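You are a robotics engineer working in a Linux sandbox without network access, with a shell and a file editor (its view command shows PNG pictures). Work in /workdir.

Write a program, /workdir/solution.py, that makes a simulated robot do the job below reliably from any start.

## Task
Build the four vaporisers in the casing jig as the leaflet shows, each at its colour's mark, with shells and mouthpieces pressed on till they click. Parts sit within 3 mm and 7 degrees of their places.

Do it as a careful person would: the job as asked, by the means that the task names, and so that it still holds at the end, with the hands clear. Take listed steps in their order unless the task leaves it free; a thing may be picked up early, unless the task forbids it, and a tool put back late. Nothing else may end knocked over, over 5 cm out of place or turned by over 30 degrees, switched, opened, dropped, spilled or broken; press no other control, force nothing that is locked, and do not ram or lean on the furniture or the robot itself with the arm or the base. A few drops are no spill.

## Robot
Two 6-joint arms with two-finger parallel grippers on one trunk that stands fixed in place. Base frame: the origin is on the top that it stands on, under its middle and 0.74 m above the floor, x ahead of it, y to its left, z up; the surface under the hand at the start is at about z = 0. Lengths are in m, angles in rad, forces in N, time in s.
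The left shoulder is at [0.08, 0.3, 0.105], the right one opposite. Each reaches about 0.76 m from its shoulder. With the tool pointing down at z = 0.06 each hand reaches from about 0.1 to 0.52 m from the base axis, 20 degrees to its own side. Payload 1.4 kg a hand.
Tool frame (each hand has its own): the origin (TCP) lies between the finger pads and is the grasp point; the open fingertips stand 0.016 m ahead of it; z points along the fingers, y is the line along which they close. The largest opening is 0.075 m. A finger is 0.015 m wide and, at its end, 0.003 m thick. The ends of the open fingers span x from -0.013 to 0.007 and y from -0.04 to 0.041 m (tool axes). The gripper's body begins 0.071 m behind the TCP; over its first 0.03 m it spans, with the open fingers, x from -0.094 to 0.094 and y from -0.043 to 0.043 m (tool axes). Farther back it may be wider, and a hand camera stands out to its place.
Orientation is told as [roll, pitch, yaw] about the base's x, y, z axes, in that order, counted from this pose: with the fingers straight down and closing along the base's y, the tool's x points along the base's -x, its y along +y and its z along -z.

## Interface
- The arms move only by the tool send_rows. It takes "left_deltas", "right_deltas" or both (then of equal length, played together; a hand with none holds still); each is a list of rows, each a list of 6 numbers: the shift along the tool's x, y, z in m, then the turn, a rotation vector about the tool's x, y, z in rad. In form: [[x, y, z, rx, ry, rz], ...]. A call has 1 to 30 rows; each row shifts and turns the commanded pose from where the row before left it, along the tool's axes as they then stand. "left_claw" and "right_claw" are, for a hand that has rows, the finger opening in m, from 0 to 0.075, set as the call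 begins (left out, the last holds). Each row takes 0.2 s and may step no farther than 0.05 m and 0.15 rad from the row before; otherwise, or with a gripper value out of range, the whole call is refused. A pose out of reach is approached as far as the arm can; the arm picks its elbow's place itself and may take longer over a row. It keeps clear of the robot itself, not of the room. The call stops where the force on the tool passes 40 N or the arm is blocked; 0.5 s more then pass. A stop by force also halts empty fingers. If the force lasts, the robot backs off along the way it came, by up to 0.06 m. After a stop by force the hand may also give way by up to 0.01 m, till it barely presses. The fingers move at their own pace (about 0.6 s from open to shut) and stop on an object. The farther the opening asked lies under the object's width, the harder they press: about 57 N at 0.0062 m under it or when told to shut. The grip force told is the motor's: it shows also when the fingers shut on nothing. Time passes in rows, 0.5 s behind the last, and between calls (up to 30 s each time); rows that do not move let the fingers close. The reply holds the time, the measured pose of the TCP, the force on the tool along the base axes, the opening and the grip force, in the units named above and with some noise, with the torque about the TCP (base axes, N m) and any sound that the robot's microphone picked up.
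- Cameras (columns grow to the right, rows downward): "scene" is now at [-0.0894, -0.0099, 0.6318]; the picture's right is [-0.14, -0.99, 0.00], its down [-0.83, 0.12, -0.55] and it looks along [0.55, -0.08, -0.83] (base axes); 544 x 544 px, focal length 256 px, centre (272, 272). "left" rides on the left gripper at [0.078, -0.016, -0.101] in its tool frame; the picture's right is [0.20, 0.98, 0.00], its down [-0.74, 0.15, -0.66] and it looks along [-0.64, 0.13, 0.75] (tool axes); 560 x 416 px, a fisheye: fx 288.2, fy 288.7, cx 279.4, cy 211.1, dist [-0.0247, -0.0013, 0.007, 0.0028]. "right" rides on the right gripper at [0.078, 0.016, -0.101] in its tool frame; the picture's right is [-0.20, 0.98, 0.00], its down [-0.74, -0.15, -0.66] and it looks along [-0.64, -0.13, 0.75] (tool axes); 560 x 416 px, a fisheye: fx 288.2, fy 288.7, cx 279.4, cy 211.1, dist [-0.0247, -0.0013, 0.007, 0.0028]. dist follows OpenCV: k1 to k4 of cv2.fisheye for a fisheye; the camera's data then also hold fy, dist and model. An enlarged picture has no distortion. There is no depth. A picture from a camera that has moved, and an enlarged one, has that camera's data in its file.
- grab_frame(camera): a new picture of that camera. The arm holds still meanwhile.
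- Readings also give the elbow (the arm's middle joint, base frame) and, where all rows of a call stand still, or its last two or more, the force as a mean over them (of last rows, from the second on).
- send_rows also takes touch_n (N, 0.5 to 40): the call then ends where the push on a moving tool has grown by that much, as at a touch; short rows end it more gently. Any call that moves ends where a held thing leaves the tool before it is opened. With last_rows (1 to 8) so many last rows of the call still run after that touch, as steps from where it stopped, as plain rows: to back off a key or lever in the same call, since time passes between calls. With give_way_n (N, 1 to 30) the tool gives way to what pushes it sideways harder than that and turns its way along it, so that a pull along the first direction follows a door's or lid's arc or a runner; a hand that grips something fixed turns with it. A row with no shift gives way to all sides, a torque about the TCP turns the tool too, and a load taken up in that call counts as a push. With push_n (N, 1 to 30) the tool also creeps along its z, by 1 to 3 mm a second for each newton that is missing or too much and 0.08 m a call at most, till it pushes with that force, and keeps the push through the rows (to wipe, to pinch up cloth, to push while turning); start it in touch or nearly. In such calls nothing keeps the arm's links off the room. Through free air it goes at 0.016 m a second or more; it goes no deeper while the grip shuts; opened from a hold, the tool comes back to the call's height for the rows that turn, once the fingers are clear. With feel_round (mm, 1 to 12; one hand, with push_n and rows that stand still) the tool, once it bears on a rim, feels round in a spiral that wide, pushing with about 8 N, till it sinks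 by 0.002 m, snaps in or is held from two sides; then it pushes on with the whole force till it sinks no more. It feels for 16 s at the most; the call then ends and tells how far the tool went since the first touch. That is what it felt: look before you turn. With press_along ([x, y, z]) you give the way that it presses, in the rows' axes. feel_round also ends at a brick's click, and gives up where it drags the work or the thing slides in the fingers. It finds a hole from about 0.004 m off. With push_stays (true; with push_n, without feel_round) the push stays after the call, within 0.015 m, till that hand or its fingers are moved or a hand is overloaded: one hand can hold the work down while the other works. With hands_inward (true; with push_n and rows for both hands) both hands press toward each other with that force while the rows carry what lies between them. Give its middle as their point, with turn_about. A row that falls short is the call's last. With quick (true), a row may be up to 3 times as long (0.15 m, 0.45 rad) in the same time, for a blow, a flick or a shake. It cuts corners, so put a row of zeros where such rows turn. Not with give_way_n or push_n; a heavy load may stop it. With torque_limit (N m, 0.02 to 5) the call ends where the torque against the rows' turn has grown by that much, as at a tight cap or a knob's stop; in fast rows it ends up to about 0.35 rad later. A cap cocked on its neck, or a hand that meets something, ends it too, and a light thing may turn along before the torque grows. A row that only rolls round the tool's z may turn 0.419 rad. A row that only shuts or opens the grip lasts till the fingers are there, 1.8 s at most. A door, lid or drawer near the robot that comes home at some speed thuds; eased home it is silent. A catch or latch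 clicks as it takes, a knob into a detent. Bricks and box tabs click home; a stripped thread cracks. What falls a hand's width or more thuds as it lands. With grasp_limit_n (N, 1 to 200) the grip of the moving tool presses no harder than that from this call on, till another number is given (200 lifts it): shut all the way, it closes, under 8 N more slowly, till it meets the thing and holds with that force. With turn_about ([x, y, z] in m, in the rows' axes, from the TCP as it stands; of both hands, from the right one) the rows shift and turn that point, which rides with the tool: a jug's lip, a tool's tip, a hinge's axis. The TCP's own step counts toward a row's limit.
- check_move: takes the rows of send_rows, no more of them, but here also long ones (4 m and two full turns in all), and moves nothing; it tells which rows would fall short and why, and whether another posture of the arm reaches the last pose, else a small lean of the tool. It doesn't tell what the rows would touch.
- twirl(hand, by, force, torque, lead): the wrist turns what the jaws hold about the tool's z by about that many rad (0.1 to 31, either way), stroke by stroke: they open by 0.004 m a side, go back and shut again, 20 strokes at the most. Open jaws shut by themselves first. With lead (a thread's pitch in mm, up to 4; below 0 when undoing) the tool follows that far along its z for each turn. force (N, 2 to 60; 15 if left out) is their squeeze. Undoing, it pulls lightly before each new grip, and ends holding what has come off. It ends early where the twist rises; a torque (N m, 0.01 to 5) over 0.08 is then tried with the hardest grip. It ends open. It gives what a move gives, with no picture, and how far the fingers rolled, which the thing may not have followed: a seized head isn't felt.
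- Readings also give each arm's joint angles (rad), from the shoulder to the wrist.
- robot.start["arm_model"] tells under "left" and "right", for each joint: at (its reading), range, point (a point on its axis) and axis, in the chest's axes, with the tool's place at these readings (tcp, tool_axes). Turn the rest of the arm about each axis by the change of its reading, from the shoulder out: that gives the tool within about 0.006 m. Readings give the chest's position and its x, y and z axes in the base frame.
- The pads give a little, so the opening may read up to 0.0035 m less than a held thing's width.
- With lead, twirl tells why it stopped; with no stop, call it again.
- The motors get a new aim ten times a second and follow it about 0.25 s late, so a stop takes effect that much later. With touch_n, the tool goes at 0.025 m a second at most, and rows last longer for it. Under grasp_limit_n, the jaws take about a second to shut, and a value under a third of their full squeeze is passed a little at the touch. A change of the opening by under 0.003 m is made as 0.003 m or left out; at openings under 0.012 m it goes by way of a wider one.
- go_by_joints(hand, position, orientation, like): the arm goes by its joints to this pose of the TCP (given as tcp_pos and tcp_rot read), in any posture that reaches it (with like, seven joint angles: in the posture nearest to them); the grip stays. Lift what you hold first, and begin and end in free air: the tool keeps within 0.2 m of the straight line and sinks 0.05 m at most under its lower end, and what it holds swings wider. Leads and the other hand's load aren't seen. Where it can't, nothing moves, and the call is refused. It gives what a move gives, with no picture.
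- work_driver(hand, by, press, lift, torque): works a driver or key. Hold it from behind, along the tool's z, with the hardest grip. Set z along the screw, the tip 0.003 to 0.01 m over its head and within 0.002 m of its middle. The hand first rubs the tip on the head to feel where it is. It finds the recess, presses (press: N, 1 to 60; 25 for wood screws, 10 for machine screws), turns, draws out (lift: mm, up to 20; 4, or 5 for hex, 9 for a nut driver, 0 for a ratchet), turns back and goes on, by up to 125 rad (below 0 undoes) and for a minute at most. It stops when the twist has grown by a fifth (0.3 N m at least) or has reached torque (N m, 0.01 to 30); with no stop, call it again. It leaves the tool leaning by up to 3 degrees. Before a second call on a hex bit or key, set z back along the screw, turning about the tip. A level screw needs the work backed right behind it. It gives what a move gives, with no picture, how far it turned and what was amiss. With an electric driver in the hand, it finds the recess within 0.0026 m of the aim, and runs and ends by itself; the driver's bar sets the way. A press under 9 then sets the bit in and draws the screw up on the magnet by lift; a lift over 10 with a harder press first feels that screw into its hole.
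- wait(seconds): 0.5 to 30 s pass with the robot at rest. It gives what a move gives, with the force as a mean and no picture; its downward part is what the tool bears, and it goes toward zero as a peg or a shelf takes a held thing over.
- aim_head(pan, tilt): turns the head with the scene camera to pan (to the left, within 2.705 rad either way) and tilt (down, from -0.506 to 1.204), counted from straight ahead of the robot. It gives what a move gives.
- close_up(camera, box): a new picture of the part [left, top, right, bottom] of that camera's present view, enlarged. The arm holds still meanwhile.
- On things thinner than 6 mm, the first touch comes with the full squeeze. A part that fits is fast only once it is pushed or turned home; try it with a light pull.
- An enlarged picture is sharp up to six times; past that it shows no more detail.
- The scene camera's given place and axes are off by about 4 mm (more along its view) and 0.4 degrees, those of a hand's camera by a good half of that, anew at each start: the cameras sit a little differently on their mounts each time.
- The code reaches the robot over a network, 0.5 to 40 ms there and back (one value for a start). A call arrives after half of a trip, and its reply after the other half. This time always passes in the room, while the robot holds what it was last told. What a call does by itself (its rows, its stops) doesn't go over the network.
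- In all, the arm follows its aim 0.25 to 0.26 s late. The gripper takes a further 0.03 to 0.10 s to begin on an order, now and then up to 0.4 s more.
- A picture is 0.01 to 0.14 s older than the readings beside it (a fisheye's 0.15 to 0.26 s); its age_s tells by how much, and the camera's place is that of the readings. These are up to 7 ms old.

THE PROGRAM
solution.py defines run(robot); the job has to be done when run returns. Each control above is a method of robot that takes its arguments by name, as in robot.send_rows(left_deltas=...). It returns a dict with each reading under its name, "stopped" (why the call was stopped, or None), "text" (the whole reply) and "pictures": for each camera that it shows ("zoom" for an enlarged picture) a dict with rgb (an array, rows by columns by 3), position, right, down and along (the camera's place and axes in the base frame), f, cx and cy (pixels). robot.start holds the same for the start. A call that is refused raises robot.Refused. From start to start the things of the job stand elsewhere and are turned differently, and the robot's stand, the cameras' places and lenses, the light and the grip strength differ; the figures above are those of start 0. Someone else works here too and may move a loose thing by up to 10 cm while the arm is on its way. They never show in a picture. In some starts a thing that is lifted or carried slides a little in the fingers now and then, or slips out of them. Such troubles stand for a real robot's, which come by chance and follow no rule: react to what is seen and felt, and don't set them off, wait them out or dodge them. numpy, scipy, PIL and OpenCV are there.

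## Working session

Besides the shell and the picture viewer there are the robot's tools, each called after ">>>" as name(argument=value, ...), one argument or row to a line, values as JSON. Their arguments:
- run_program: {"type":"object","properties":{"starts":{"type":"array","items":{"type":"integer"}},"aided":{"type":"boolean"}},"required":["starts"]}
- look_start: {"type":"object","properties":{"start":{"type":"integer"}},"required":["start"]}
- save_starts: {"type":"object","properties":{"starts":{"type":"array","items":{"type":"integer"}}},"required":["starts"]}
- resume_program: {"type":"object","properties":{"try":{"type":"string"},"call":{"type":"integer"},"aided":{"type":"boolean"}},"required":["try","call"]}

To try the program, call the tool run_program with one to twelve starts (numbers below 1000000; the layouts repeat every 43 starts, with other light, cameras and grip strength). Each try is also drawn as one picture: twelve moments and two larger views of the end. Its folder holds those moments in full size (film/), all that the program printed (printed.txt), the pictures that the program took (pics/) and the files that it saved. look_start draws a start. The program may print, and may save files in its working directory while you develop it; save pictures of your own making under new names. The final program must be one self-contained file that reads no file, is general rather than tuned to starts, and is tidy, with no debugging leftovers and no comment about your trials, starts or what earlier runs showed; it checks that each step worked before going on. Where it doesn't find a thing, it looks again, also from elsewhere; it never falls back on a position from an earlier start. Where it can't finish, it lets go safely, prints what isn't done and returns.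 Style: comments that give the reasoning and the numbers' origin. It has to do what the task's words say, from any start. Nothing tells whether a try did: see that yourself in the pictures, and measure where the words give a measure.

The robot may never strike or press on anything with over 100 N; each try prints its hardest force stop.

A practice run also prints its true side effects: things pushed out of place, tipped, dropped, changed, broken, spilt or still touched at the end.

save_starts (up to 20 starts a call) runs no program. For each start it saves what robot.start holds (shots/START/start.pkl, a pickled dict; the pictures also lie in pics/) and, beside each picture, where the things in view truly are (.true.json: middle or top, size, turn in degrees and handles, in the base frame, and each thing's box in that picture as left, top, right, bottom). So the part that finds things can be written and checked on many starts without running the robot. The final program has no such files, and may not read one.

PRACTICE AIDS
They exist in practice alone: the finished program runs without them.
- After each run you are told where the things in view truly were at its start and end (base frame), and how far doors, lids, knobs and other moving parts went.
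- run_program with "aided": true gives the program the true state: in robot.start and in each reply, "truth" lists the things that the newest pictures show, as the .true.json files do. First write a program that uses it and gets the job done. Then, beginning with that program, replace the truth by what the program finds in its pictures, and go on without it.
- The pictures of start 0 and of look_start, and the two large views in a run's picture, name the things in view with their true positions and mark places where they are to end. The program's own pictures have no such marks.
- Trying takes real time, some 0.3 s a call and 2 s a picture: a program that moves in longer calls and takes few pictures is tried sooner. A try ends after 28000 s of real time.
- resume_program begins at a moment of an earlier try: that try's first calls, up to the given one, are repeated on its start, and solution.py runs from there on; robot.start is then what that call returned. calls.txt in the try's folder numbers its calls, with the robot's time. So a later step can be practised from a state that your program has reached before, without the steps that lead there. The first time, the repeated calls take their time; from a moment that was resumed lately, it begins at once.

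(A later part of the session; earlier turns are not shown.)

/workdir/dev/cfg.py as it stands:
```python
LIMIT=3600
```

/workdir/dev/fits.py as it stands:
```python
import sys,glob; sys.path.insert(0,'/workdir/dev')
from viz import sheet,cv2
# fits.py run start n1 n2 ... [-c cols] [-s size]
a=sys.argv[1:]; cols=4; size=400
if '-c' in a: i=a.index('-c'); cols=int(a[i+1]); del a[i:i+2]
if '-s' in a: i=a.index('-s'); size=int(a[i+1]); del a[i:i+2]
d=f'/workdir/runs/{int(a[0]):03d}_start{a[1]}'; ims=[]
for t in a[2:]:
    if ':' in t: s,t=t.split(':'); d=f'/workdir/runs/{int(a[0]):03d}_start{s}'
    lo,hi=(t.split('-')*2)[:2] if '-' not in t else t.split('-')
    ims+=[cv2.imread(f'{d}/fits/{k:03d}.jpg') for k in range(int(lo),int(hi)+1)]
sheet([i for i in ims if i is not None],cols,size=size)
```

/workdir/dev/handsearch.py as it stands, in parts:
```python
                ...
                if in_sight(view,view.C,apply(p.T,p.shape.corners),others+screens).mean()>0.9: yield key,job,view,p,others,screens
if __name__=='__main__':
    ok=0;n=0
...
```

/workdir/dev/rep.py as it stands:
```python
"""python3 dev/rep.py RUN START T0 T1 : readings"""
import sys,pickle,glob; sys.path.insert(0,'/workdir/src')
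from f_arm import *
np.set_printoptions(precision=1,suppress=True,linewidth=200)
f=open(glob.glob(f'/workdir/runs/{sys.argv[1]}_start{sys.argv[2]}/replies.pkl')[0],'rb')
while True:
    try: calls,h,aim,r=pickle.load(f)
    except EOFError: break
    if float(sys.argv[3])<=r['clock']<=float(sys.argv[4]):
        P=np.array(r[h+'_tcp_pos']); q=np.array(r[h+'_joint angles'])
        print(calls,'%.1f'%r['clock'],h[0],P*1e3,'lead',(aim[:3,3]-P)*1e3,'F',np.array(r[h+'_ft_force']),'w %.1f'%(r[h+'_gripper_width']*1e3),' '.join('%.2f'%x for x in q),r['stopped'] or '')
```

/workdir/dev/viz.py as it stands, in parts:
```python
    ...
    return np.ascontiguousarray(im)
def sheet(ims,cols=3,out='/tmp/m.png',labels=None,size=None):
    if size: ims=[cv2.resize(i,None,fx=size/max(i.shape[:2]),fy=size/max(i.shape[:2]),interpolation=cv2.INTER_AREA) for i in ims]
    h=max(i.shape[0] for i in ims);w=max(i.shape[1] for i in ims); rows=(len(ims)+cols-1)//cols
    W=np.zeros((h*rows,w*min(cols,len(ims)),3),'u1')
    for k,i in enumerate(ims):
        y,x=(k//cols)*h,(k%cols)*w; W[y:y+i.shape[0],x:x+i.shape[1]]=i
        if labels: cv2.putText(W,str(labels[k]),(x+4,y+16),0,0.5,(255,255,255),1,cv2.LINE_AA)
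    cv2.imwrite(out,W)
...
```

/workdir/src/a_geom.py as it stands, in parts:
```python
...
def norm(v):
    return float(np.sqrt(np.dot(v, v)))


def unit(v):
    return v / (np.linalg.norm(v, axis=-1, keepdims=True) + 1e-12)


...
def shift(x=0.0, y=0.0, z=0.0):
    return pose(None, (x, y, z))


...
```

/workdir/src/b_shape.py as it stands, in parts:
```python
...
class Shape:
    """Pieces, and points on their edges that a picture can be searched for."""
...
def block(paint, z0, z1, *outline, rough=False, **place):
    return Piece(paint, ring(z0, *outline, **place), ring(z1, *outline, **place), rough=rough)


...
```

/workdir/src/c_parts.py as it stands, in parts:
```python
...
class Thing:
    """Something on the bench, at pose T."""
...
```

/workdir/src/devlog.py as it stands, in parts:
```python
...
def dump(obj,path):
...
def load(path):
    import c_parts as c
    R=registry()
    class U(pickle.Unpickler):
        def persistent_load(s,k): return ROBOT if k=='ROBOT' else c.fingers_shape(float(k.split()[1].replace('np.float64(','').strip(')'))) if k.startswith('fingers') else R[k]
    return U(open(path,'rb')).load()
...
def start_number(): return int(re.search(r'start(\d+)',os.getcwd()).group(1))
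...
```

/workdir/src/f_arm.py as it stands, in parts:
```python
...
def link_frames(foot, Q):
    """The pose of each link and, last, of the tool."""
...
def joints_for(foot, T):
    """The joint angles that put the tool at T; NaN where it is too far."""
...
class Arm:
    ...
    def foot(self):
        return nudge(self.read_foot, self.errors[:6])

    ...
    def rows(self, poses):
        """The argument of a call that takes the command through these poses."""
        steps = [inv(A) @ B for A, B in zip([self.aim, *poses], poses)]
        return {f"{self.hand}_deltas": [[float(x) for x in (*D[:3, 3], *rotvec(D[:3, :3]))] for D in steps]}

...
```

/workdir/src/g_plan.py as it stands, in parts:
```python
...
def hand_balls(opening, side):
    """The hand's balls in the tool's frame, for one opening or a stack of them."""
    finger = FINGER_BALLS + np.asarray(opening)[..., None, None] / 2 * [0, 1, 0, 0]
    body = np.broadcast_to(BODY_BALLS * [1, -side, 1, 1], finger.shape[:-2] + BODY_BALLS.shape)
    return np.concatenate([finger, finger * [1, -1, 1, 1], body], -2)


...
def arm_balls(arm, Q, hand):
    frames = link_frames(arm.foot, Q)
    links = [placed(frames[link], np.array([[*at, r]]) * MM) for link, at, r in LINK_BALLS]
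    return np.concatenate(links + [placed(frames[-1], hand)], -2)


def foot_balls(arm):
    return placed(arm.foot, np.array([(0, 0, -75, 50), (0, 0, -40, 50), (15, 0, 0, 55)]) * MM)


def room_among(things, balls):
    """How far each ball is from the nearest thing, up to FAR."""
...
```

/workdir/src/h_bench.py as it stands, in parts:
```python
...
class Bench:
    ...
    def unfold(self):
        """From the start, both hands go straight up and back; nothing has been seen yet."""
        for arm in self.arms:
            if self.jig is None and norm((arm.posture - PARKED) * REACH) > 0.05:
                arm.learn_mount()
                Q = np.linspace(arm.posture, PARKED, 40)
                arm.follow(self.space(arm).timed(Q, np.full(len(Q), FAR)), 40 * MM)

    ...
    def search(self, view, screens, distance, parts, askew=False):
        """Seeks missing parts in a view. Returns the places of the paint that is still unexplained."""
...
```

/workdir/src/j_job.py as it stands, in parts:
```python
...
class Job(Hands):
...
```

```bash
cd /workdir; export OMP_NUM_THREADS=1; echo == 18; grep -nE "force|stopped" runs/019_start18/dev.txt | cut -c1-220 | head -20; echo == 17; grep -E "MOVE|REPLAN|TROUBLE|   [!?] |closing|width" runs/019_start17/dev.txt | cut -c1-190 | awk '/MOVE top seal/{p=1} /MOVE.*mouth/{p=0} p'
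```

```text
== 18
884:1058 1847    ! stopped in row 3 (right hand): the force on the tool passed its limit at 46 N (the readings are from after the stop) (hand on the robot's body); the commanded pose is now the measured one
886:1060 1850    ! stopped in row 3 (right hand): the force on the tool passed its limit at 45 N (the readings are from after the stop) (hand on the robot's body); the commanded pose is now the measured one
887:1060 1852    ! stopped in row 3 (right hand): the force on the tool passed its limit at 69 N (the readings are from after the stop) (hand on the robot's body); the commanded pose is now the measured one
888:1062 1854    ! stopped in row 3 (right hand): the force on the tool passed its limit at 45 N (the readings are from after the stop) (hand on the robot's body); the commanded pose is now the measured one
889:1062 1856    ! stopped in row 3 (right hand): the force on the tool passed its limit at 63 N (the readings are from after the stop) (hand on the robot's body); the commanded pose is now the measured one
== 17
 791 1318 MOVE top seal right cost 1.5 width 10 height 10 lean 0 final
 804 1330    closing (-0.4 -0.2 -0.8)mm (0.2 0.0 0.2)deg [ 0.1 -1.3  0.4]
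 805 1332    width 5.8 of 9.6 29.3 [0.19 0.16 0.05]
 824 1376 MOVE top seal right cost 1.5 width 10 height 10 lean 0 final
 836 1388    closing (-0.1 0.3 -0.0)mm (-0.2 0.1 -0.2)deg [0.  0.4 1.5]
 837 1390    width 7.0 of 9.6 11.0 [-0.1  0.   0.8]
 856 1434 MOVE top seal right cost 2.0 width 16 height 10 lean 6 final
 870 1447    closing (0.2 0.4 0.2)mm (-0.2 0.2 -0.2)deg [ 0.7 -0.2  0.3]
 871 1449    width 13.0 of 16.0 7.1 [0.21 0.06 0.57]
 891 1498 MOVE top seal right cost 5.2 width 10 height 10 lean 18 final
 902 1516    ! right hand out of reach, approached as far as the arm can: row 3 (row 3: the arm would meet the robot's body; short by 0.006 m and 0.0 rad)
 903 1517    width 23.8 of 9.6 0.0 [ 0.7 -0.3 -0.2]
 906 1521 TROUBLE the fingers missed the top seal
 912 1541 MOVE top seal right cost 10.4 width 10 height 10 lean 18 final
 926 1559    ! right hand out of reach, approached as far as the arm can: row 2 (row 2: the arm would meet the robot's body; short by 0.006 m and 0.0 rad)
 927 1560    width 23.8 of 9.6 0.1 [-1.3 -1.3 -0.4]
 930 1563 TROUBLE the fingers missed the top seal
 935 1583 MOVE top seal right cost 11.8 width 10 height 10 lean 18 final
 947 1598    ! right hand out of reach, approached as far as the arm can: row 3 (row 3: the arm would meet the robot's body; short by 0.008 m and 0.0 rad)
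 948 1599    width 23.8 of 9.6 0.0 [ 0.  -0.3 -1.9]
 951 1602 TROUBLE the fingers missed the top seal
 957 1617 MOVE top seal right cost 12.2 width 10 height 10 lean 30 via tilt 0 at [265. -95.]
 970 1633    ! right hand out of reach, approached as far as the arm can: row 3 (row 3: the arm would meet the robot's body; short by 0.007 m and 0.0 rad)
 971 1633    width 23.8 of 9.6 0.0 [ 0.5  0.  -0.9]
 974 1636 TROUBLE the fingers missed the top seal
 980 1651 MOVE top seal right cost 15.1 width 10 height 10 lean 24 final
 996 1667    closing (-0.3 -0.2 -0.3)mm (-0.1 -0.1 0.1)deg [0.1 1.6 0.3]
 998 1670    width 6.7 of 9.6 11.3 [-0.04  0.15  0.06]
```

```bash
cd /workdir; export OMP_NUM_THREADS=1; sed -n 862,915p runs/019_start18/dev.txt | cut -c1-200; python3 dev/rep.py 19 18 1050 1066
```

```text
1025 1786    #161 held sup 0.92 n 228
1025 1787    carry 12 rows, top 91
1028 1794    in hand (-1.5 0.0 -0.8)mm (0.1 -0.9 0.3)deg step (-0.0 0.0 0.0)mm (-0.2 -0.4 -0.2)deg sharp 0.60
1028 1794    #162 held sup 0.85 n 228
1028 1794    CK 827 over place yellow mouthpiece
1031 1798       sink 2.0 (0.1 -0.1 -1.6)mm (-0.0 0.0 -0.0)deg [0.1 0.2 0.2]
1032 1800       sink 3.5 (-0.4 0.2 -2.3)mm (-0.0 0.0 -0.1)deg [-0.1  0.7  0.6]
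1032 1801       sink 5.0 (0.4 0.5 -2.8)mm (0.1 0.1 0.0)deg [-0.6  0.4  3.5]
1036 1807    #163 yellow mouthpiece sup 0.91 n 238
1036 1807    sharp 0.76 surprise 1.1 (0.3 0.8 -0.9)mm (0.1 0.1 -0.5)deg
1036 1813 MOVE yellow mouthpiece right cost 4.1 width 38 height 9 lean 72 via tilt 24 at [ 154. -496.]
1045 1822    #164 yellow mouthpiece sup 0.93 n 287
1045 1822    sharp 0.81 surprise 1.4 (1.2 0.7 -0.1)mm (-0.0 0.3 -0.0)deg
1048 1824    closing (0.1 0.2 -0.1)mm (0.1 -0.3 -0.2)deg [-0.4  1.3  2.2]
1049 1826    width 36.6 of 38.0 56.7 [-0.43  0.11  1.42]
1051 1830    in hand (0.1 -0.1 0.4)mm (0.2 -0.2 0.3)deg step (0.1 -0.1 0.4)mm (0.2 -0.2 0.3)deg sharp 0.79
1051 1830    #165 held sup 0.93 n 275
1051 1833    carry 23 rows, top 119
1057 1845    in hand (0.1 -0.1 0.4)mm (0.2 -0.1 0.2)deg step (0.0 0.0 0.0)mm (-0.0 0.1 -0.1)deg sharp 0.81
1057 1845    #166 held sup 0.96 n 278
1057 1845    CK 846 over place yellow mouthpiece
1058 1847    ! right hand out of reach, approached as far as the arm can: row 3 (row 3: the arm would meet the robot's body; short by 0.005 m and 0.0 rad)
1058 1847    ! stopped in row 3 (right hand): the force on the tool passed its limit at 46 N (the readings are from after the stop) (hand on the robot's body); the commanded pose is now the measured o
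1060 1850    ! right hand out of reach, approached as far as the arm can: row 2 (row 2: the arm would meet the robot's body; short by 0.005 m and 0.017 rad)
1060 1850    ! stopped in row 3 (right hand): the force on the tool passed its limit at 45 N (the readings are from after the stop) (hand on the robot's body); the commanded pose is now the measured o
1060 1852    ! stopped in row 3 (right hand): the force on the tool passed its limit at 69 N (the readings are from after the stop) (hand on the robot's body); the commanded pose is now the measured o
1062 1854    ! stopped in row 3 (right hand): the force on the tool passed its limit at 45 N (the readings are from after the stop) (hand on the robot's body); the commanded pose is now the measured o
1062 1856    ! stopped in row 3 (right hand): the force on the tool passed its limit at 63 N (the readings are from after the stop) (hand on the robot's body); the commanded pose is now the measured o
1063 1858       sink 2.0 (-1.5 -1.3 -0.2)mm (-0.1 -0.1 -0.7)deg [ 0.5 -1.1 18.8]
1067 1865    #167 yellow mouthpiece sup 0.01 n 252
1067 1865    sharp 0.01 surprise 0.1 (-0.1 -0.2 0.0)mm (-0.0 0.0 0.1)deg
1067 1867 found yellow mouthpiece [ 126. -518.   16.] tilt 0 
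1067 1867    #168 scene; missing []
1067 1869    #169 yellow mouthpiece sup 0.93 n 253
1067 1869    sharp 0.77 surprise 1.6 (1.5 -1.9 -0.9)mm (-0.6 -0.3 -1.4)deg
1067 1878 MOVE yellow mouthpiece right cost 0.3 width 10 height 27 lean 12 final
1077 1890    #170 yellow mouthpiece sup 0.93 n 227
1077 1890    sharp 0.82 surprise 1.3 (-1.1 0.4 -0.2)mm (0.2 0.3 0.5)deg
1080 1894    closing (0.3 0.5 0.2)mm (-0.0 -0.1 0.1)deg [ 0.  -0.5 -0.8]
1081 1895    width 9.4 of 10.4 56.8 [0.31 0.41 0.2 ]
1083 1900    in hand (-0.8 -0.5 -0.3)mm (0.9 -0.4 0.1)deg step (-0.8 -0.5 -0.3)mm (0.9 -0.4 0.1)deg sharp 0.80
1083 1900    #171 held sup 0.95 n 185
1083 1902    carry 11 rows, top 160
1087 1907    CK 870 hover yellow mouthpiece
1087 1909    jig (-0.0 0.3 -0.2)mm (0.0 0.0 -0.0)deg sd (0.1 0.2 0.4)mm (0.1 0.2 0.0)deg
1087 1909    in hand (-0.7 -0.2 -0.3)mm (0.3 0.0 0.4)deg step (0.2 0.3 -0.0)mm (-0.5 0.5 0.3)deg sharp 0.72
1087 1909    base (-0.0 -0.0 -0.2)mm (-0.0 -0.5 -0.9)deg
1087 1909    #172 aim sup 0.98 n 256 sup 0.92 n 183 sup 0.96 n 245
1088 1913    jig (0.2 -0.3 0.2)mm (0.0 -0.0 -0.0)deg sd (0.1 0.2 0.3)mm (0.1 0.2 0.0)deg
1088 1913    in hand (-0.7 -0.1 -0.3)mm (0.1 -0.0 0.2)deg step (-0.0 0.1 0.0)mm (-0.2 -0.0 -0.2)deg sharp 0.75
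1088 1914    base (0.0 0.1 -0.1)mm (0.1 -0.5 -1.7)deg
1088 1914    #173 aim sup 0.99 n 261 sup 0.88 n 183 sup 0.93 n 213
1090 1915    peck 0 (-0.5 -0.3 7.4)mm (-0.1 0.5 -0.1)deg [ 0.4 -0.3  0.7]
1091 1917       sink 3.0 (-0.3 0.2 -3.7)mm (-0.4 0.0 -0.2)deg [ 0.9 -0.3  0.4]Traceback (most recent call last):
  File "/workdir/dev/rep.py", line 5, in <module>
    f=open(glob.glob(f'/workdir/runs/{sys.argv[1]}_start{sys.argv[2]}/replies.pkl')[0],'rb')
           ~~~~~~~~~~~~~~~~~~~~~~~~~~~~~~~~~~~~~~~~~~~~~~~~~~~~~~~~~~~~~~~~~~~~~~~~^^^
IndexError: list index out of range
```

```bash
cd /workdir; export OMP_NUM_THREADS=1; python3 dev/rep.py 019 18 1056 1064; cat > /tmp/t2.py <<'E'
import sys,glob,time; sys.path[:0]=['/workdir/src','/workdir/dev']
import devlog as dev
from j_job import *
job=dev.load('/workdir/runs/019_start18/ck0846.pkl')[0]; m=job.move; arm=m.arm
print('foot',arm.foot[:3,3],arm.read_foot[:3,3],arm.errors[6:12]/DEG)
for h in (25,15,8,0):
    T=shift(z=h*MM)@m.target@inv(arm.in_hand); Q=joints_for(arm.foot,T); B=arm_balls(arm,Q,hand_balls(0.038,arm.side)); n=len(LINK_BALLS)
    print(h,Q.round(2),T[:3,3],T[:3,2],T[:3,0])
    for t in job.base[1:]: r=room_among([t],B); print('   ',t.name,r.min()*1e3,r.argmin(),B[r.argmin()]*1e3)
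    Y=np.vstack([foot_balls(arm),B[:3]]); D=cdist(B[n-3:,:3],Y[:,:3])-B[n-3:,3:]-Y[:,3]; i,j=np.unravel_index(D.argmin(),D.shape); print('    own',D.min()*1e3,i+n-3,j,B[i+n-3]*1e3)
E
python3 /tmp/t2.py; ls runs/019_start18/film | head -20; python3 dev/fits.py 019 18 165-167 -c 3 -s 420
```

```text
845 1057.3 r [ 135.7 -505.7   55.8] lead [ 4.6  9.1 -5.7] F [ 0.4 -2.4 19. ] w 36.6 -1.57 -0.65 0.00 2.68 0.55 0.91 -0.93 
847 1058.5 r [ 130.3 -511.8   54.8] lead [ 14.4  23.9 -32.5] F [ 1.2 -0.2 12.8] w 36.6 -1.56 -0.66 0.00 2.69 0.51 0.96 -0.89 stopped in row 3 (right hand): the force on the tool passed its limit at 46 N (the readings are from after the stop) (hand on the robot's body); the commanded pose is now the measured one
848 1059.5 r [ 129.  -512.7   54.1] lead [ 12.4  18.2 -10.9] F [ 0.9  0.4 13.3] w 36.6 -1.55 -0.66 0.00 2.69 0.50 0.97 -0.88 stopped in row 3 (right hand): the force on the tool passed its limit at 45 N (the readings are from after the stop) (hand on the robot's body); the commanded pose is now the measured one
849 1060.4 r [ 125.5 -514.1   51.1] lead [ 14.6  17.2 -23.1] F [ 2.  -0.6  2.2] w 36.6 -1.55 -0.66 0.00 2.70 0.48 1.00 -0.86 stopped in row 3 (right hand): the force on the tool passed its limit at 69 N (the readings are from after the stop) (hand on the robot's body); the commanded pose is now the measured one
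850 1061.5 r [ 123.8 -515.7   52.4] lead [ 16.3  18.8 -24.4] F [ 1.5 -0.5 12.4] w 36.6 -1.55 -0.66 0.00 2.70 0.48 1.01 -0.87 stopped in row 3 (right hand): the force on the tool passed its limit at 45 N (the readings are from after the stop) (hand on the robot's body); the commanded pose is now the measured one
851 1062.4 r [ 121.4 -517.1   51.1] lead [ 18.7  20.2 -23.1] F [ 4.3 -2.   8. ] w 36.6 -1.55 -0.66 0.00 2.70 0.47 1.02 -0.85 stopped in row 3 (right hand): the force on the tool passed its limit at 63 N (the readings are from after the stop) (hand on the robot's body); the commanded pose is now the measured one
852 1063.4 r [ 119.8 -518.4   51. ] lead [ 1.6  1.3 -1.9] F [ 0.5 -1.1 18.8] w 36.6 -1.56 -0.66 0.00 2.70 0.47 1.03 -0.84 
foot [ 0.07 -0.31  0.11] [ 0.06 -0.3   0.1 ] [ 0.24 -0.07  0.24  1.14  0.05  4.49]
25 [-1.55 -0.67  2.71  0.58 -0.68 -0.85] [ 0.15 -0.49  0.05] [ 0.64 -0.37 -0.67] [-0.59  0.33 -0.74]
    plate 40.0 0 [  66.16 -285.97  161.26   46.  ]
    plate 34.31007031051956 120 [  41.84 -413.87   57.31   20.  ]
    own 38.43095011964644 120 1 [  41.84 -413.87   57.31   20.  ]
15 [-1.55 -0.65  2.75  0.53 -0.68 -0.85] [ 0.15 -0.49  0.04] [ 0.64 -0.37 -0.67] [-0.59  0.33 -0.74]
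    plate 40.0 0 [  66.19 -286.9   161.96   46.  ]
    plate 24.310070310519624 120 [  41.84 -413.87   47.31   20.  ]
    own 39.45594770171571 120 0 [  41.84 -413.87   47.31   20.  ]
8 [-1.55 -0.63  2.77  0.49 -0.68 -0.85] [ 0.15 -0.49  0.03] [ 0.64 -0.37 -0.67] [-0.59  0.33 -0.74]
    plate 40.0 0 [  66.21 -287.69  162.55   46.  ]
    plate 17.310070310519595 120 [  41.84 -413.87   40.31   20.  ]
    own 38.64234892459722 120 0 [  41.84 -413.87   40.31   20.  ]
0 [-1.56 -0.62  2.8   0.45 -0.68 -0.86] [ 0.15 -0.49  0.02] [ 0.64 -0.37 -0.67] [-0.59  0.33 -0.74]
    plate 40.0 0 [  66.23 -288.76  163.32   46.  ]
    plate 9.310070310519441 120 [  41.84 -413.87   32.31   20.  ]
    own 38.260640387356226 120 0 [  41.84 -413.87   32.31   20.  ]
00_0s.png
01_53s.png
02_110s.png
03_159s.png
04_215s.png
05_299s.png
06_445s.png
07_620s.png
08_746s.png
09_866s.png
10_1073s.png
11_1188s.png
```

View /workdir/runs/019_start18/film.png

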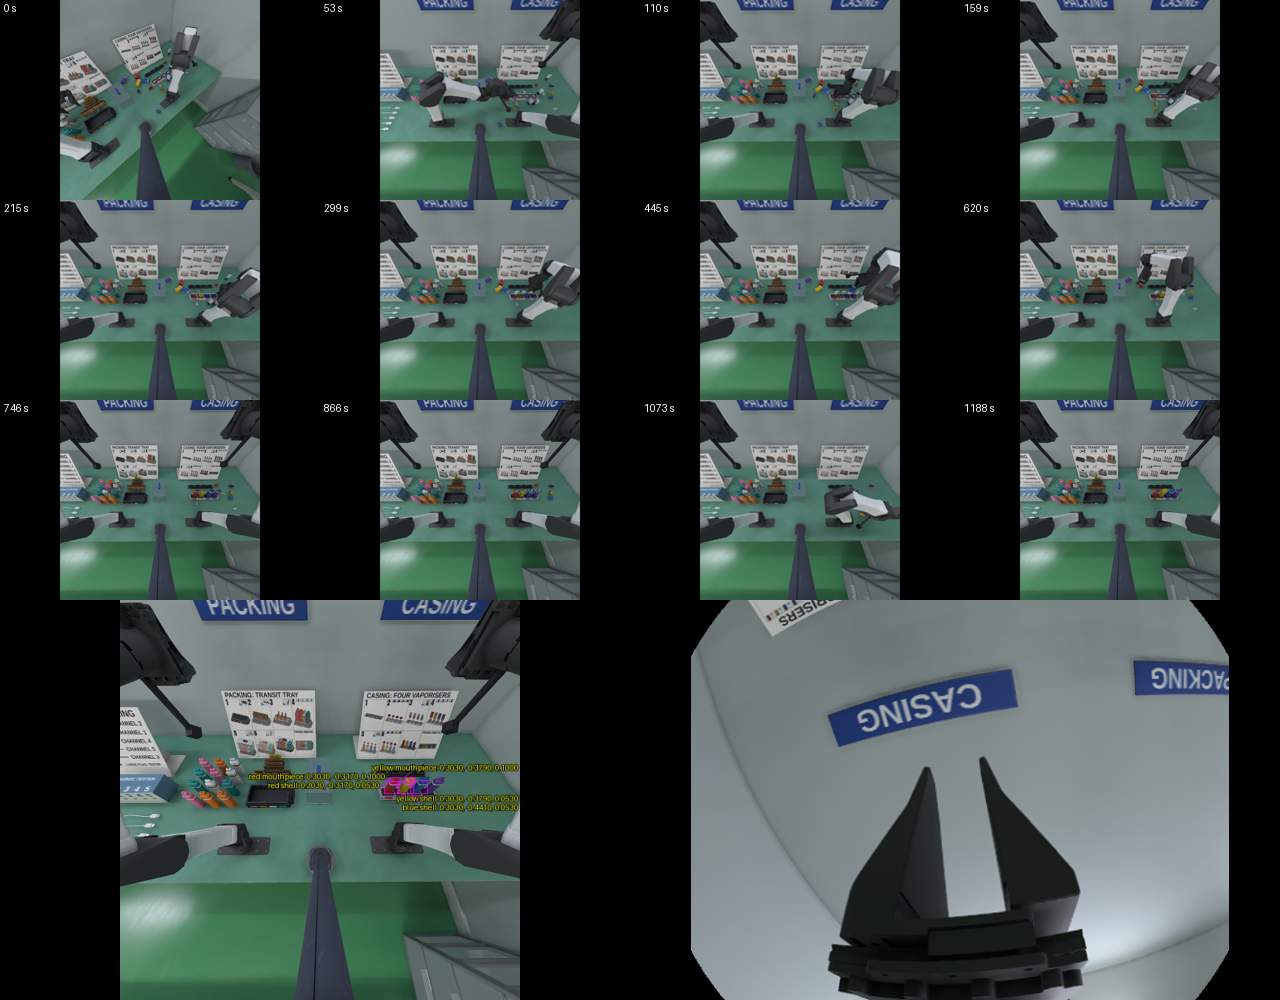

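```bash
cd /workdir; cat > dev/exp_body.py <<'E'
from j_job import *
import pickle,time
def run(robot):
    job=Job(robot); job.unfold(); rng=np.random.default_rng(dev.start_number())
    k=dev.start_number()%2; arm=job.arms[k]; other=job.arms[1-k]
    for a in job.arms: a.errors[:]=0
    n=len(LINK_BALLS); hand=hand_balls(0.04,arm.side); hand=hand[np.r_[0:98:3,98:len(hand)]]
    plate=Shape([block(MIXED,0,55,90,220),block(MIXED,0,150,100,110)],spacing=1)
    own=[Thing('',plate,shift(*arm.read_foot[:2,3]))]; oth=[Thing('',plate,shift(*other.read_foot[:2,3]))]
    parked=arm_balls(other,PARKED,BODY_BALLS)
    def dist(X,Y): return (np.linalg.norm(X[...,:,None,:3]-Y[...,None,:,:3],axis=-1)-X[...,:,None,3]-Y[...,None,:,3]).min((-1,-2))
    def clear(Q):
        B=arm_balls(arm,Q,hand)
        return np.stack([room_among(own,B[:,n-3:]).min(1),dist(B[:,n-3:],B[:,:3]),dist(B,POLE_BALLS)-0.015,np.minimum(room_among(oth,B).min(1),dist(B,parked))-0.005],1),(B[...,2]-B[...,3]).min(1)
    out=[]; t0=time.time(); start=joints_for(arm.read_foot,arm.aim)
    while time.time()-t0<420:
        Q=rng.uniform(LOWEST,HIGHEST,(12000,6)); T=link_frames(arm.read_foot,Q)[-1]; P=T[:,:3,3]
        Q=Q[(P[:,2]>0.005)&(P[:,2]<0.14)&(P[:,0]>-0.05)&(T[:,2,2]<0.0)][:500]
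        c,floor=clear(Q); cat=c.argmin(1)
        for which,quota in enumerate((12,4,4,4)):
            for q in Q[(cat==which)&(c.min(1)<-0.025)&(c.min(1)>-0.06)&(floor>-0.01)][:quota]:
                S=np.clip(q+unit(rng.normal(size=(40,6)))/REACH*0.075,LOWEST,HIGHEST); cs,fs=clear(S)
                good=np.flatnonzero((cs.min(1)>0.012)&(fs>-0.01))
                for s in S[good[:3]]:
                    lead=np.linspace(start,s,15)
                    if clear(lead)[0].min()<0.010: continue
                    W=np.vstack([np.linspace(start,s,7)[1:],np.linspace(s,q,25)[1:]])
                    try: text=robot.check_move(**arm.rows(link_frames(arm.read_foot,W)[-1]))['text']
                    except robot.Refused as e: text='REFUSED '+str(e)
                    out.append((arm.hand,W,text,which)); break
    pickle.dump(out,open('body.pkl','wb')); print(len(out),np.bincount([o[3] for o in out]))
E
echo "LIMIT=600; EXPERIMENT='exp_body'" > dev/cfg.py
```

```text
(no output)
```

>>> run_program(
  starts=[0,1,2,3],
  aided=true,
)

```text
start 0: the program ran to its end; ended at 56 s after 615 calls; force stops 0; side effects: none; picture: runs/020_start0/film.png
truly, at the start (base frame, m): red end cap middle [0.228, 0.257, 0.009], turned -19.0 degrees; padded core middle [0.332, 0.035, 0.028], turned -4.0 degrees; top seal middle [0.137, 0.041, 0.007], turned 33.0 degrees; yellow end cap middle [0.429, 0.241, 0.009], turned -80.0 degrees; padded core middle [0.496, -0.335, 0.04], turned 162.0 degrees; top seal middle [0.155, -0.162, 0.007], turned -119.0 degrees; blue end cap middle [0.142, -0.107, 0.009], turned -76.0 degrees; top seal middle [0.435, -0.059, 0.007], turned 117.0 degrees; purple end cap middle [0.085, -0.011, 0.009], turned 29.0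 degrees; padded core middle [0.072, -0.095, 0.04], turned -180.0 degrees; top seal middle [0.153, -0.255, 0.007], turned 76.0 degrees; red shell middle [0.366, 0.114, 0.012], turned -145.0 degrees; red mouthpiece middle [0.375, -0.23, 0.01], turned 26.0 degrees; yellow shell middle [0.195, 0.197, 0.037], turned -115.0 degrees; yellow mouthpiece middle [0.33, -0.293, 0.01], turned -97.0 degrees; blue shell middle [0.195, 0.12, 0.012], turned -9.0 degrees
truly, at the end (base frame, m): red end cap middle [0.228, 0.257, 0.009], turned -19.0 degrees; padded core middle [0.332, 0.035, 0.028], turned -4.0 degrees; top seal middle [0.137, 0.041, 0.007], turned 33.0 degrees; yellow end cap middle [0.429, 0.241, 0.009], turned -80.0 degrees; padded core middle [0.496, -0.335, 0.04], turned 162.0 degrees; top seal middle [0.155, -0.162, 0.007], turned -119.0 degrees; blue end cap middle [0.142, -0.107, 0.009], turned -76.0 degrees; padded core middle [0.163, -0.359, 0.04], turned -82.0 degrees; top seal middle [0.435, -0.059, 0.007], turned 117.0 degrees; purple end cap middle [0.085, -0.011, 0.009], turned 29.0 degrees; padded core middle [0.072, -0.095, 0.04], turned -180.0 degrees; top seal middle [0.153, -0.255, 0.007], turned 76.0 degrees; red shell middle [0.366, 0.114, 0.012], turned -145.0 degrees; red mouthpiece middle [0.375, -0.23, 0.01], turned 26.0 degrees; yellow shell middle [0.195, 0.197, 0.037], turned -115.0 degrees; yellow mouthpiece middle [0.33, -0.293, 0.01], turned -97.0 degrees
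611 [236  75 112 188]

start 1: the program ran to its end; ended at 56 s after 617 calls; force stops 0; side effects: none; picture: runs/020_start1/film.png
truly, at the start (base frame, m): red end cap middle [0.127, 0.029, 0.009], turned 62.0 degrees; padded core middle [0.384, 0.042, 0.028], turned -2.0 degrees; top seal middle [0.195, -0.313, 0.007], turned 148.0 degrees; yellow end cap middle [0.156, 0.184, 0.009], turned 72.0 degrees; padded core middle [0.399, 0.148, 0.04], turned -153.0 degrees; top seal middle [0.186, -0.061, 0.007], turned 150.0 degrees; blue end cap middle [0.157, 0.293, 0.009], turned -152.0 degrees; padded core middle [0.191, -0.017, 0.04], turned 10.0 degrees; top seal middle [0.173, -0.214, 0.007], turned -124.0 degrees; purple end cap middle [0.454, 0.17, 0.009], turned 128.0 degrees; padded core middle [0.456, -0.188, 0.04], turned -118.0 degrees; top seal middle [0.127, -0.069, 0.007], turned -155.0 degrees; red shell middle [0.476, -0.039, 0.012], turned 4.0 degrees; red mouthpiece middle [0.473, -0.131, 0.01], turned 96.0 degrees; yellow shell middle [0.393, 0.275, 0.012], turned -42.0 degrees; yellow mouthpiece middle [0.405, -0.362, 0.01], turned -108.0 degrees
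truly, at the end (base frame, m): red end cap middle [0.127, 0.029, 0.009], turned 62.0 degrees; padded core middle [0.384, 0.042, 0.028], turned -2.0 degrees; top seal middle [0.195, -0.313, 0.007], turned 148.0 degrees; yellow end cap middle [0.156, 0.184, 0.009], turned 72.0 degrees; padded core middle [0.399, 0.148, 0.04], turned -153.0 degrees; top seal middle [0.186, -0.061, 0.007], turned 150.0 degrees; blue end cap middle [0.157, 0.293, 0.009], turned -152.0 degrees; padded core middle [0.191, -0.017, 0.04], turned 10.0 degrees; top seal middle [0.173, -0.214, 0.007], turned -124.0 degrees; purple end cap middle [0.454, 0.17, 0.009], turned 128.0 degrees; padded core middle [0.456, -0.188, 0.04], turned -118.0 degrees; top seal middle [0.127, -0.069, 0.007], turned -155.0 degrees; red shell middle [0.476, -0.039, 0.012], turned 4.0 degrees; red mouthpiece middle [0.473, -0.131, 0.01], turned 96.0 degrees; yellow shell middle [0.393, 0.275, 0.012], turned -42.0 degrees; yellow mouthpiece middle [0.405, -0.362, 0.01], turned -108.0 degrees
613 [241  66 114 192]

start 2: the program ran to its end; ended at 53 s after 617 calls; force stops 0; side effects: none; picture: runs/020_start2/film.png
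truly, at the start (base frame, m): red end cap middle [0.435, 0.343, 0.009], turned -72.0 degrees; padded core middle [0.222, 0.175, 0.04], turned -59.0 degrees; top seal middle [0.357, 0.058, 0.007], turned 40.0 degrees; yellow end cap middle [0.174, 0.008, 0.009], turned -172.0 degrees; padded core middle [0.368, -0.003, 0.04], turned -170.0 degrees; top seal middle [0.401, -0.339, 0.007], turned 2.0 degrees; blue end cap middle [0.354, 0.126, 0.009], turned 145.0 degrees; padded core middle [0.435, 0.224, 0.04], turned -36.0 degrees; top seal middle [0.112, -0.008, 0.007], turned -121.0 degrees; purple end cap middle [0.206, 0.089, 0.009], turned 119.0 degrees; padded core middle [0.263, 0.085, 0.046], turned 105.0 degrees; top seal middle [0.15, -0.272, 0.007], turned -105.0 degrees; red shell middle [0.476, 0.147, 0.037], turned -116.0 degrees; red mouthpiece middle [0.413, -0.15, 0.01], turned 117.0 degrees; yellow shell middle [0.185, 0.252, 0.012], turned -143.0 degrees; yellow mouthpiece middle [0.322, -0.195, 0.01], turned -74.0 degrees
truly, at the end (base frame, m): red end cap middle [0.435, 0.343, 0.009], turned -72.0 degrees; padded core middle [0.222, 0.175, 0.04], turned -59.0 degrees; top seal middle [0.357, 0.058, 0.007], turned 40.0 degrees; yellow end cap middle [0.174, 0.008, 0.009], turned -172.0 degrees; padded core middle [0.368, -0.003, 0.04], turned -170.0 degrees; top seal middle [0.401, -0.339, 0.007], turned 2.0 degrees; blue end cap middle [0.354, 0.126, 0.009], turned 145.0 degrees; padded core middle [0.435, 0.224, 0.04], turned -36.0 degrees; top seal middle [0.112, -0.008, 0.007], turned -121.0 degrees; purple end cap middle [0.206, 0.089, 0.009], turned 119.0 degrees; padded core middle [0.263, 0.085, 0.046], turned 105.0 degrees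; top seal middle [0.15, -0.272, 0.007], turned -105.0 degrees; red shell middle [0.476, 0.147, 0.037], turned -116.0 degrees; red mouthpiece middle [0.413, -0.15, 0.01], turned 117.0 degrees; yellow shell middle [0.185, 0.252, 0.012], turned -143.0 degrees; yellow mouthpiece middle [0.322, -0.195, 0.01], turned -74.0 degrees
613 [236  66 120 191]

start 3: the program ran to its end; ended at 56 s after 616 calls; force stops 0; side effects: none; picture: runs/020_start3/film.png
truly, at the start (base frame, m): red end cap middle [0.242, 0.093, 0.009], turned -170.0 degrees; padded core middle [0.368, -0.067, 0.04], turned 11.0 degrees; top seal middle [0.474, -0.571, 0.007], turned 142.0 degrees; yellow end cap middle [0.356, -0.221, 0.009], turned -128.0 degrees; padded core middle [0.531, -0.452, 0.04], turned 55.0 degrees; blue end cap middle [0.473, 0.044, 0.009], turned -82.0 degrees; padded core middle [0.379, -0.308, 0.021], turned -71.0 degrees; top seal middle [0.187, -0.231, 0.007], turned -100.0 degrees; purple end cap middle [0.072, 0.077, 0.009], turned -153.0 degrees; padded core middle [0.242, -0.228, 0.04], turned -95.0 degrees; top seal middle [0.168, -0.141, 0.007], turned -164.0 degrees; red shell middle [0.453, -0.041, 0.012], turned -156.0 degrees; red mouthpiece middle [0.301, -0.438, 0.01], turned -110.0 degrees; yellow shell middle [0.353, 0.094, 0.012], turned 22.0 degrees; yellow mouthpiece middle [0.446, -0.383, 0.015], turned -124.0 degrees; blue shell middle [0.231, -0.021, 0.012], turned 26.0 degrees
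truly, at the end (base frame, m): red end cap middle [0.242, 0.093, 0.009], turned -170.0 degrees; padded core middle [0.368, -0.067, 0.04], turned 11.0 degrees; top seal middle [0.474, -0.571, 0.007], turned 142.0 degrees; yellow end cap middle [0.356, -0.221, 0.009], turned -128.0 degrees; padded core middle [0.531, -0.452, 0.04], turned 55.0 degrees; blue end cap middle [0.473, 0.044, 0.009], turned -82.0 degrees; padded core middle [0.379, -0.308, 0.021], turned -71.0 degrees; top seal middle [0.187, -0.231, 0.007], turned -100.0 degrees; purple end cap middle [0.072, 0.077, 0.009], turned -153.0 degrees; padded core middle [0.242, -0.228, 0.04], turned -95.0 degrees; top seal middle [0.168, -0.141, 0.007], turned -164.0 degrees; red shell middle [0.453, -0.041, 0.012], turned -156.0 degrees; red mouthpiece middle [0.301, -0.438, 0.01], turned -110.0 degrees; yellow shell middle [0.353, 0.094, 0.012], turned 22.0 degrees; yellow mouthpiece middle [0.446, -0.383, 0.015], turned -124.0 degrees; blue shell middle [0.231, -0.021, 0.012], turned 26.0 degrees
612 [229  76 119 188]
```

```bash
cd /workdir; export OMP_NUM_THREADS=1 OPENBLAS_NUM_THREADS=1; echo "LIMIT=3600" > dev/cfg.py; cat > dev/guard.py <<'E'
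import sys,pickle,re,glob,collections; sys.path[:0]=['/workdir/dev','/workdir/src']
from g_plan import *
np.set_printoptions(precision=2,suppress=True,linewidth=200)
class A: pass
def arm_(side):
    a=A(); a.foot=shift(.06,.3*side,.105); a.side=side; return a
def data():
    """(side, free postures, first refused or None, why, category)"""
    out=[]
    for f in sorted(glob.glob('/workdir/runs/020_start*/body.pkl'))+sorted(glob.glob('/workdir/runs/017_start*/body.pkl')):
        for h,W,t,*c in pickle.load(open(f,'rb')):
            if t.startswith('REF'): continue
            m=re.search(r'\(row (\d+): ([a-zA-Z \']+)',t); k=int(m.group(1))-1 if m else len(W)
            if k<7 and c: 
                if k>0: out.append((1 if h=='left' else -1,W[:k],None,'early',c[0]))
                continue
            out.append((1 if h=='left' else -1,W[max(0,k-8):k],W[k] if m else None,m.group(2) if m else '',c[0] if c else 9))
    return out
if __name__=='__main__':
    D=data(); print(collections.Counter((d[4],d[3]) for d in D))
    # carve: mirror everything to the left side; own foot and the other's foot separately
    for name,ysign in (('own',1),('other',-1)):
        pts=[]
        for side,F,bad,why,c in D:
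            B=arm_balls(arm_(side),F[-4:],hand_balls(0.04,side))[:,(7 if ysign>0 else 0):].reshape(-1,4)*[1,side*ysign,1,1]
            pts.append(B[(np.abs(B[:,0]-0.06)<0.16)&(np.abs(B[:,1]-0.3)<0.22)&(B[:,2]<0.3)])
        B=np.vstack(pts); print(name,len(B))
        xs,ys,zs=np.arange(-0.06,0.18,0.004),np.arange(0.1,0.5,0.004),np.arange(0,0.24,0.004)
        V=np.zeros((len(xs),len(ys),len(zs)),bool)
        for x,y,z,r in B:
            r=max(r,0.003); i,j,k=[np.flatnonzero(np.abs(a-c)<=r) for a,c in ((xs,x),(ys,y),(zs,z))]
            if len(i) and len(j) and len(k): V[np.ix_(i,j,k)]|=((xs[i]-x)[:,None,None]**2+(ys[j]-y)[None,:,None]**2+(zs[k]-z)[None,None]**2)<=r*r
        ims=[]
        for z in (0.012,0.024,0.036,0.048,0.06,0.08,0.1,0.12,0.14,0.18):
            im=cv2.resize((V[::-1,::-1,int(round(z/0.004))]*200+30).astype('u1'),None,fx=3,fy=3,interpolation=0); im=cv2.cvtColor(im,cv2.COLOR_GRAY2BGR)
            def px(x,y): return int((0.5-y)/0.004*3),int((0.18-x)/0.004*3)
            cv2.rectangle(im,px(0.096,0.402),px(0.024,0.198),(0,0,255)); cv2.putText(im,'%s z%.0f'%(name,z*1e3),(2,14),0,0.5,(255,0,0)); ims.append(im)
        cv2.imwrite(f'/tmp/{name}.png',np.vstack([np.hstack(ims[:5]),np.hstack(ims[5:])]))
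    cv2.imwrite('/tmp/m.png',np.vstack([cv2.imread('/tmp/own.png'),cv2.imread('/tmp/other.png')]))
E
python3 dev/guard.py
```

```text
Counter({(0, "the arm would meet the robot's body"): 867, (3, 'the arm would meet the other arm'): 640, (9, "the arm would meet the robot's body"): 618, (2, "the arm would meet the robot's body"): 407, (9, ''): 296, (1, "the arm would meet the robot's body"): 280, (3, "the arm would meet the robot's body"): 90, (0, ''): 66, (9, 'the arm would meet the other arm'): 66, (2, ''): 57, (3, ''): 23, (0, 'early'): 9, (3, 'early'): 6, (1, 'early'): 3, (2, 'the arm would meet the other arm'): 1})
own 722734
other 348718
```

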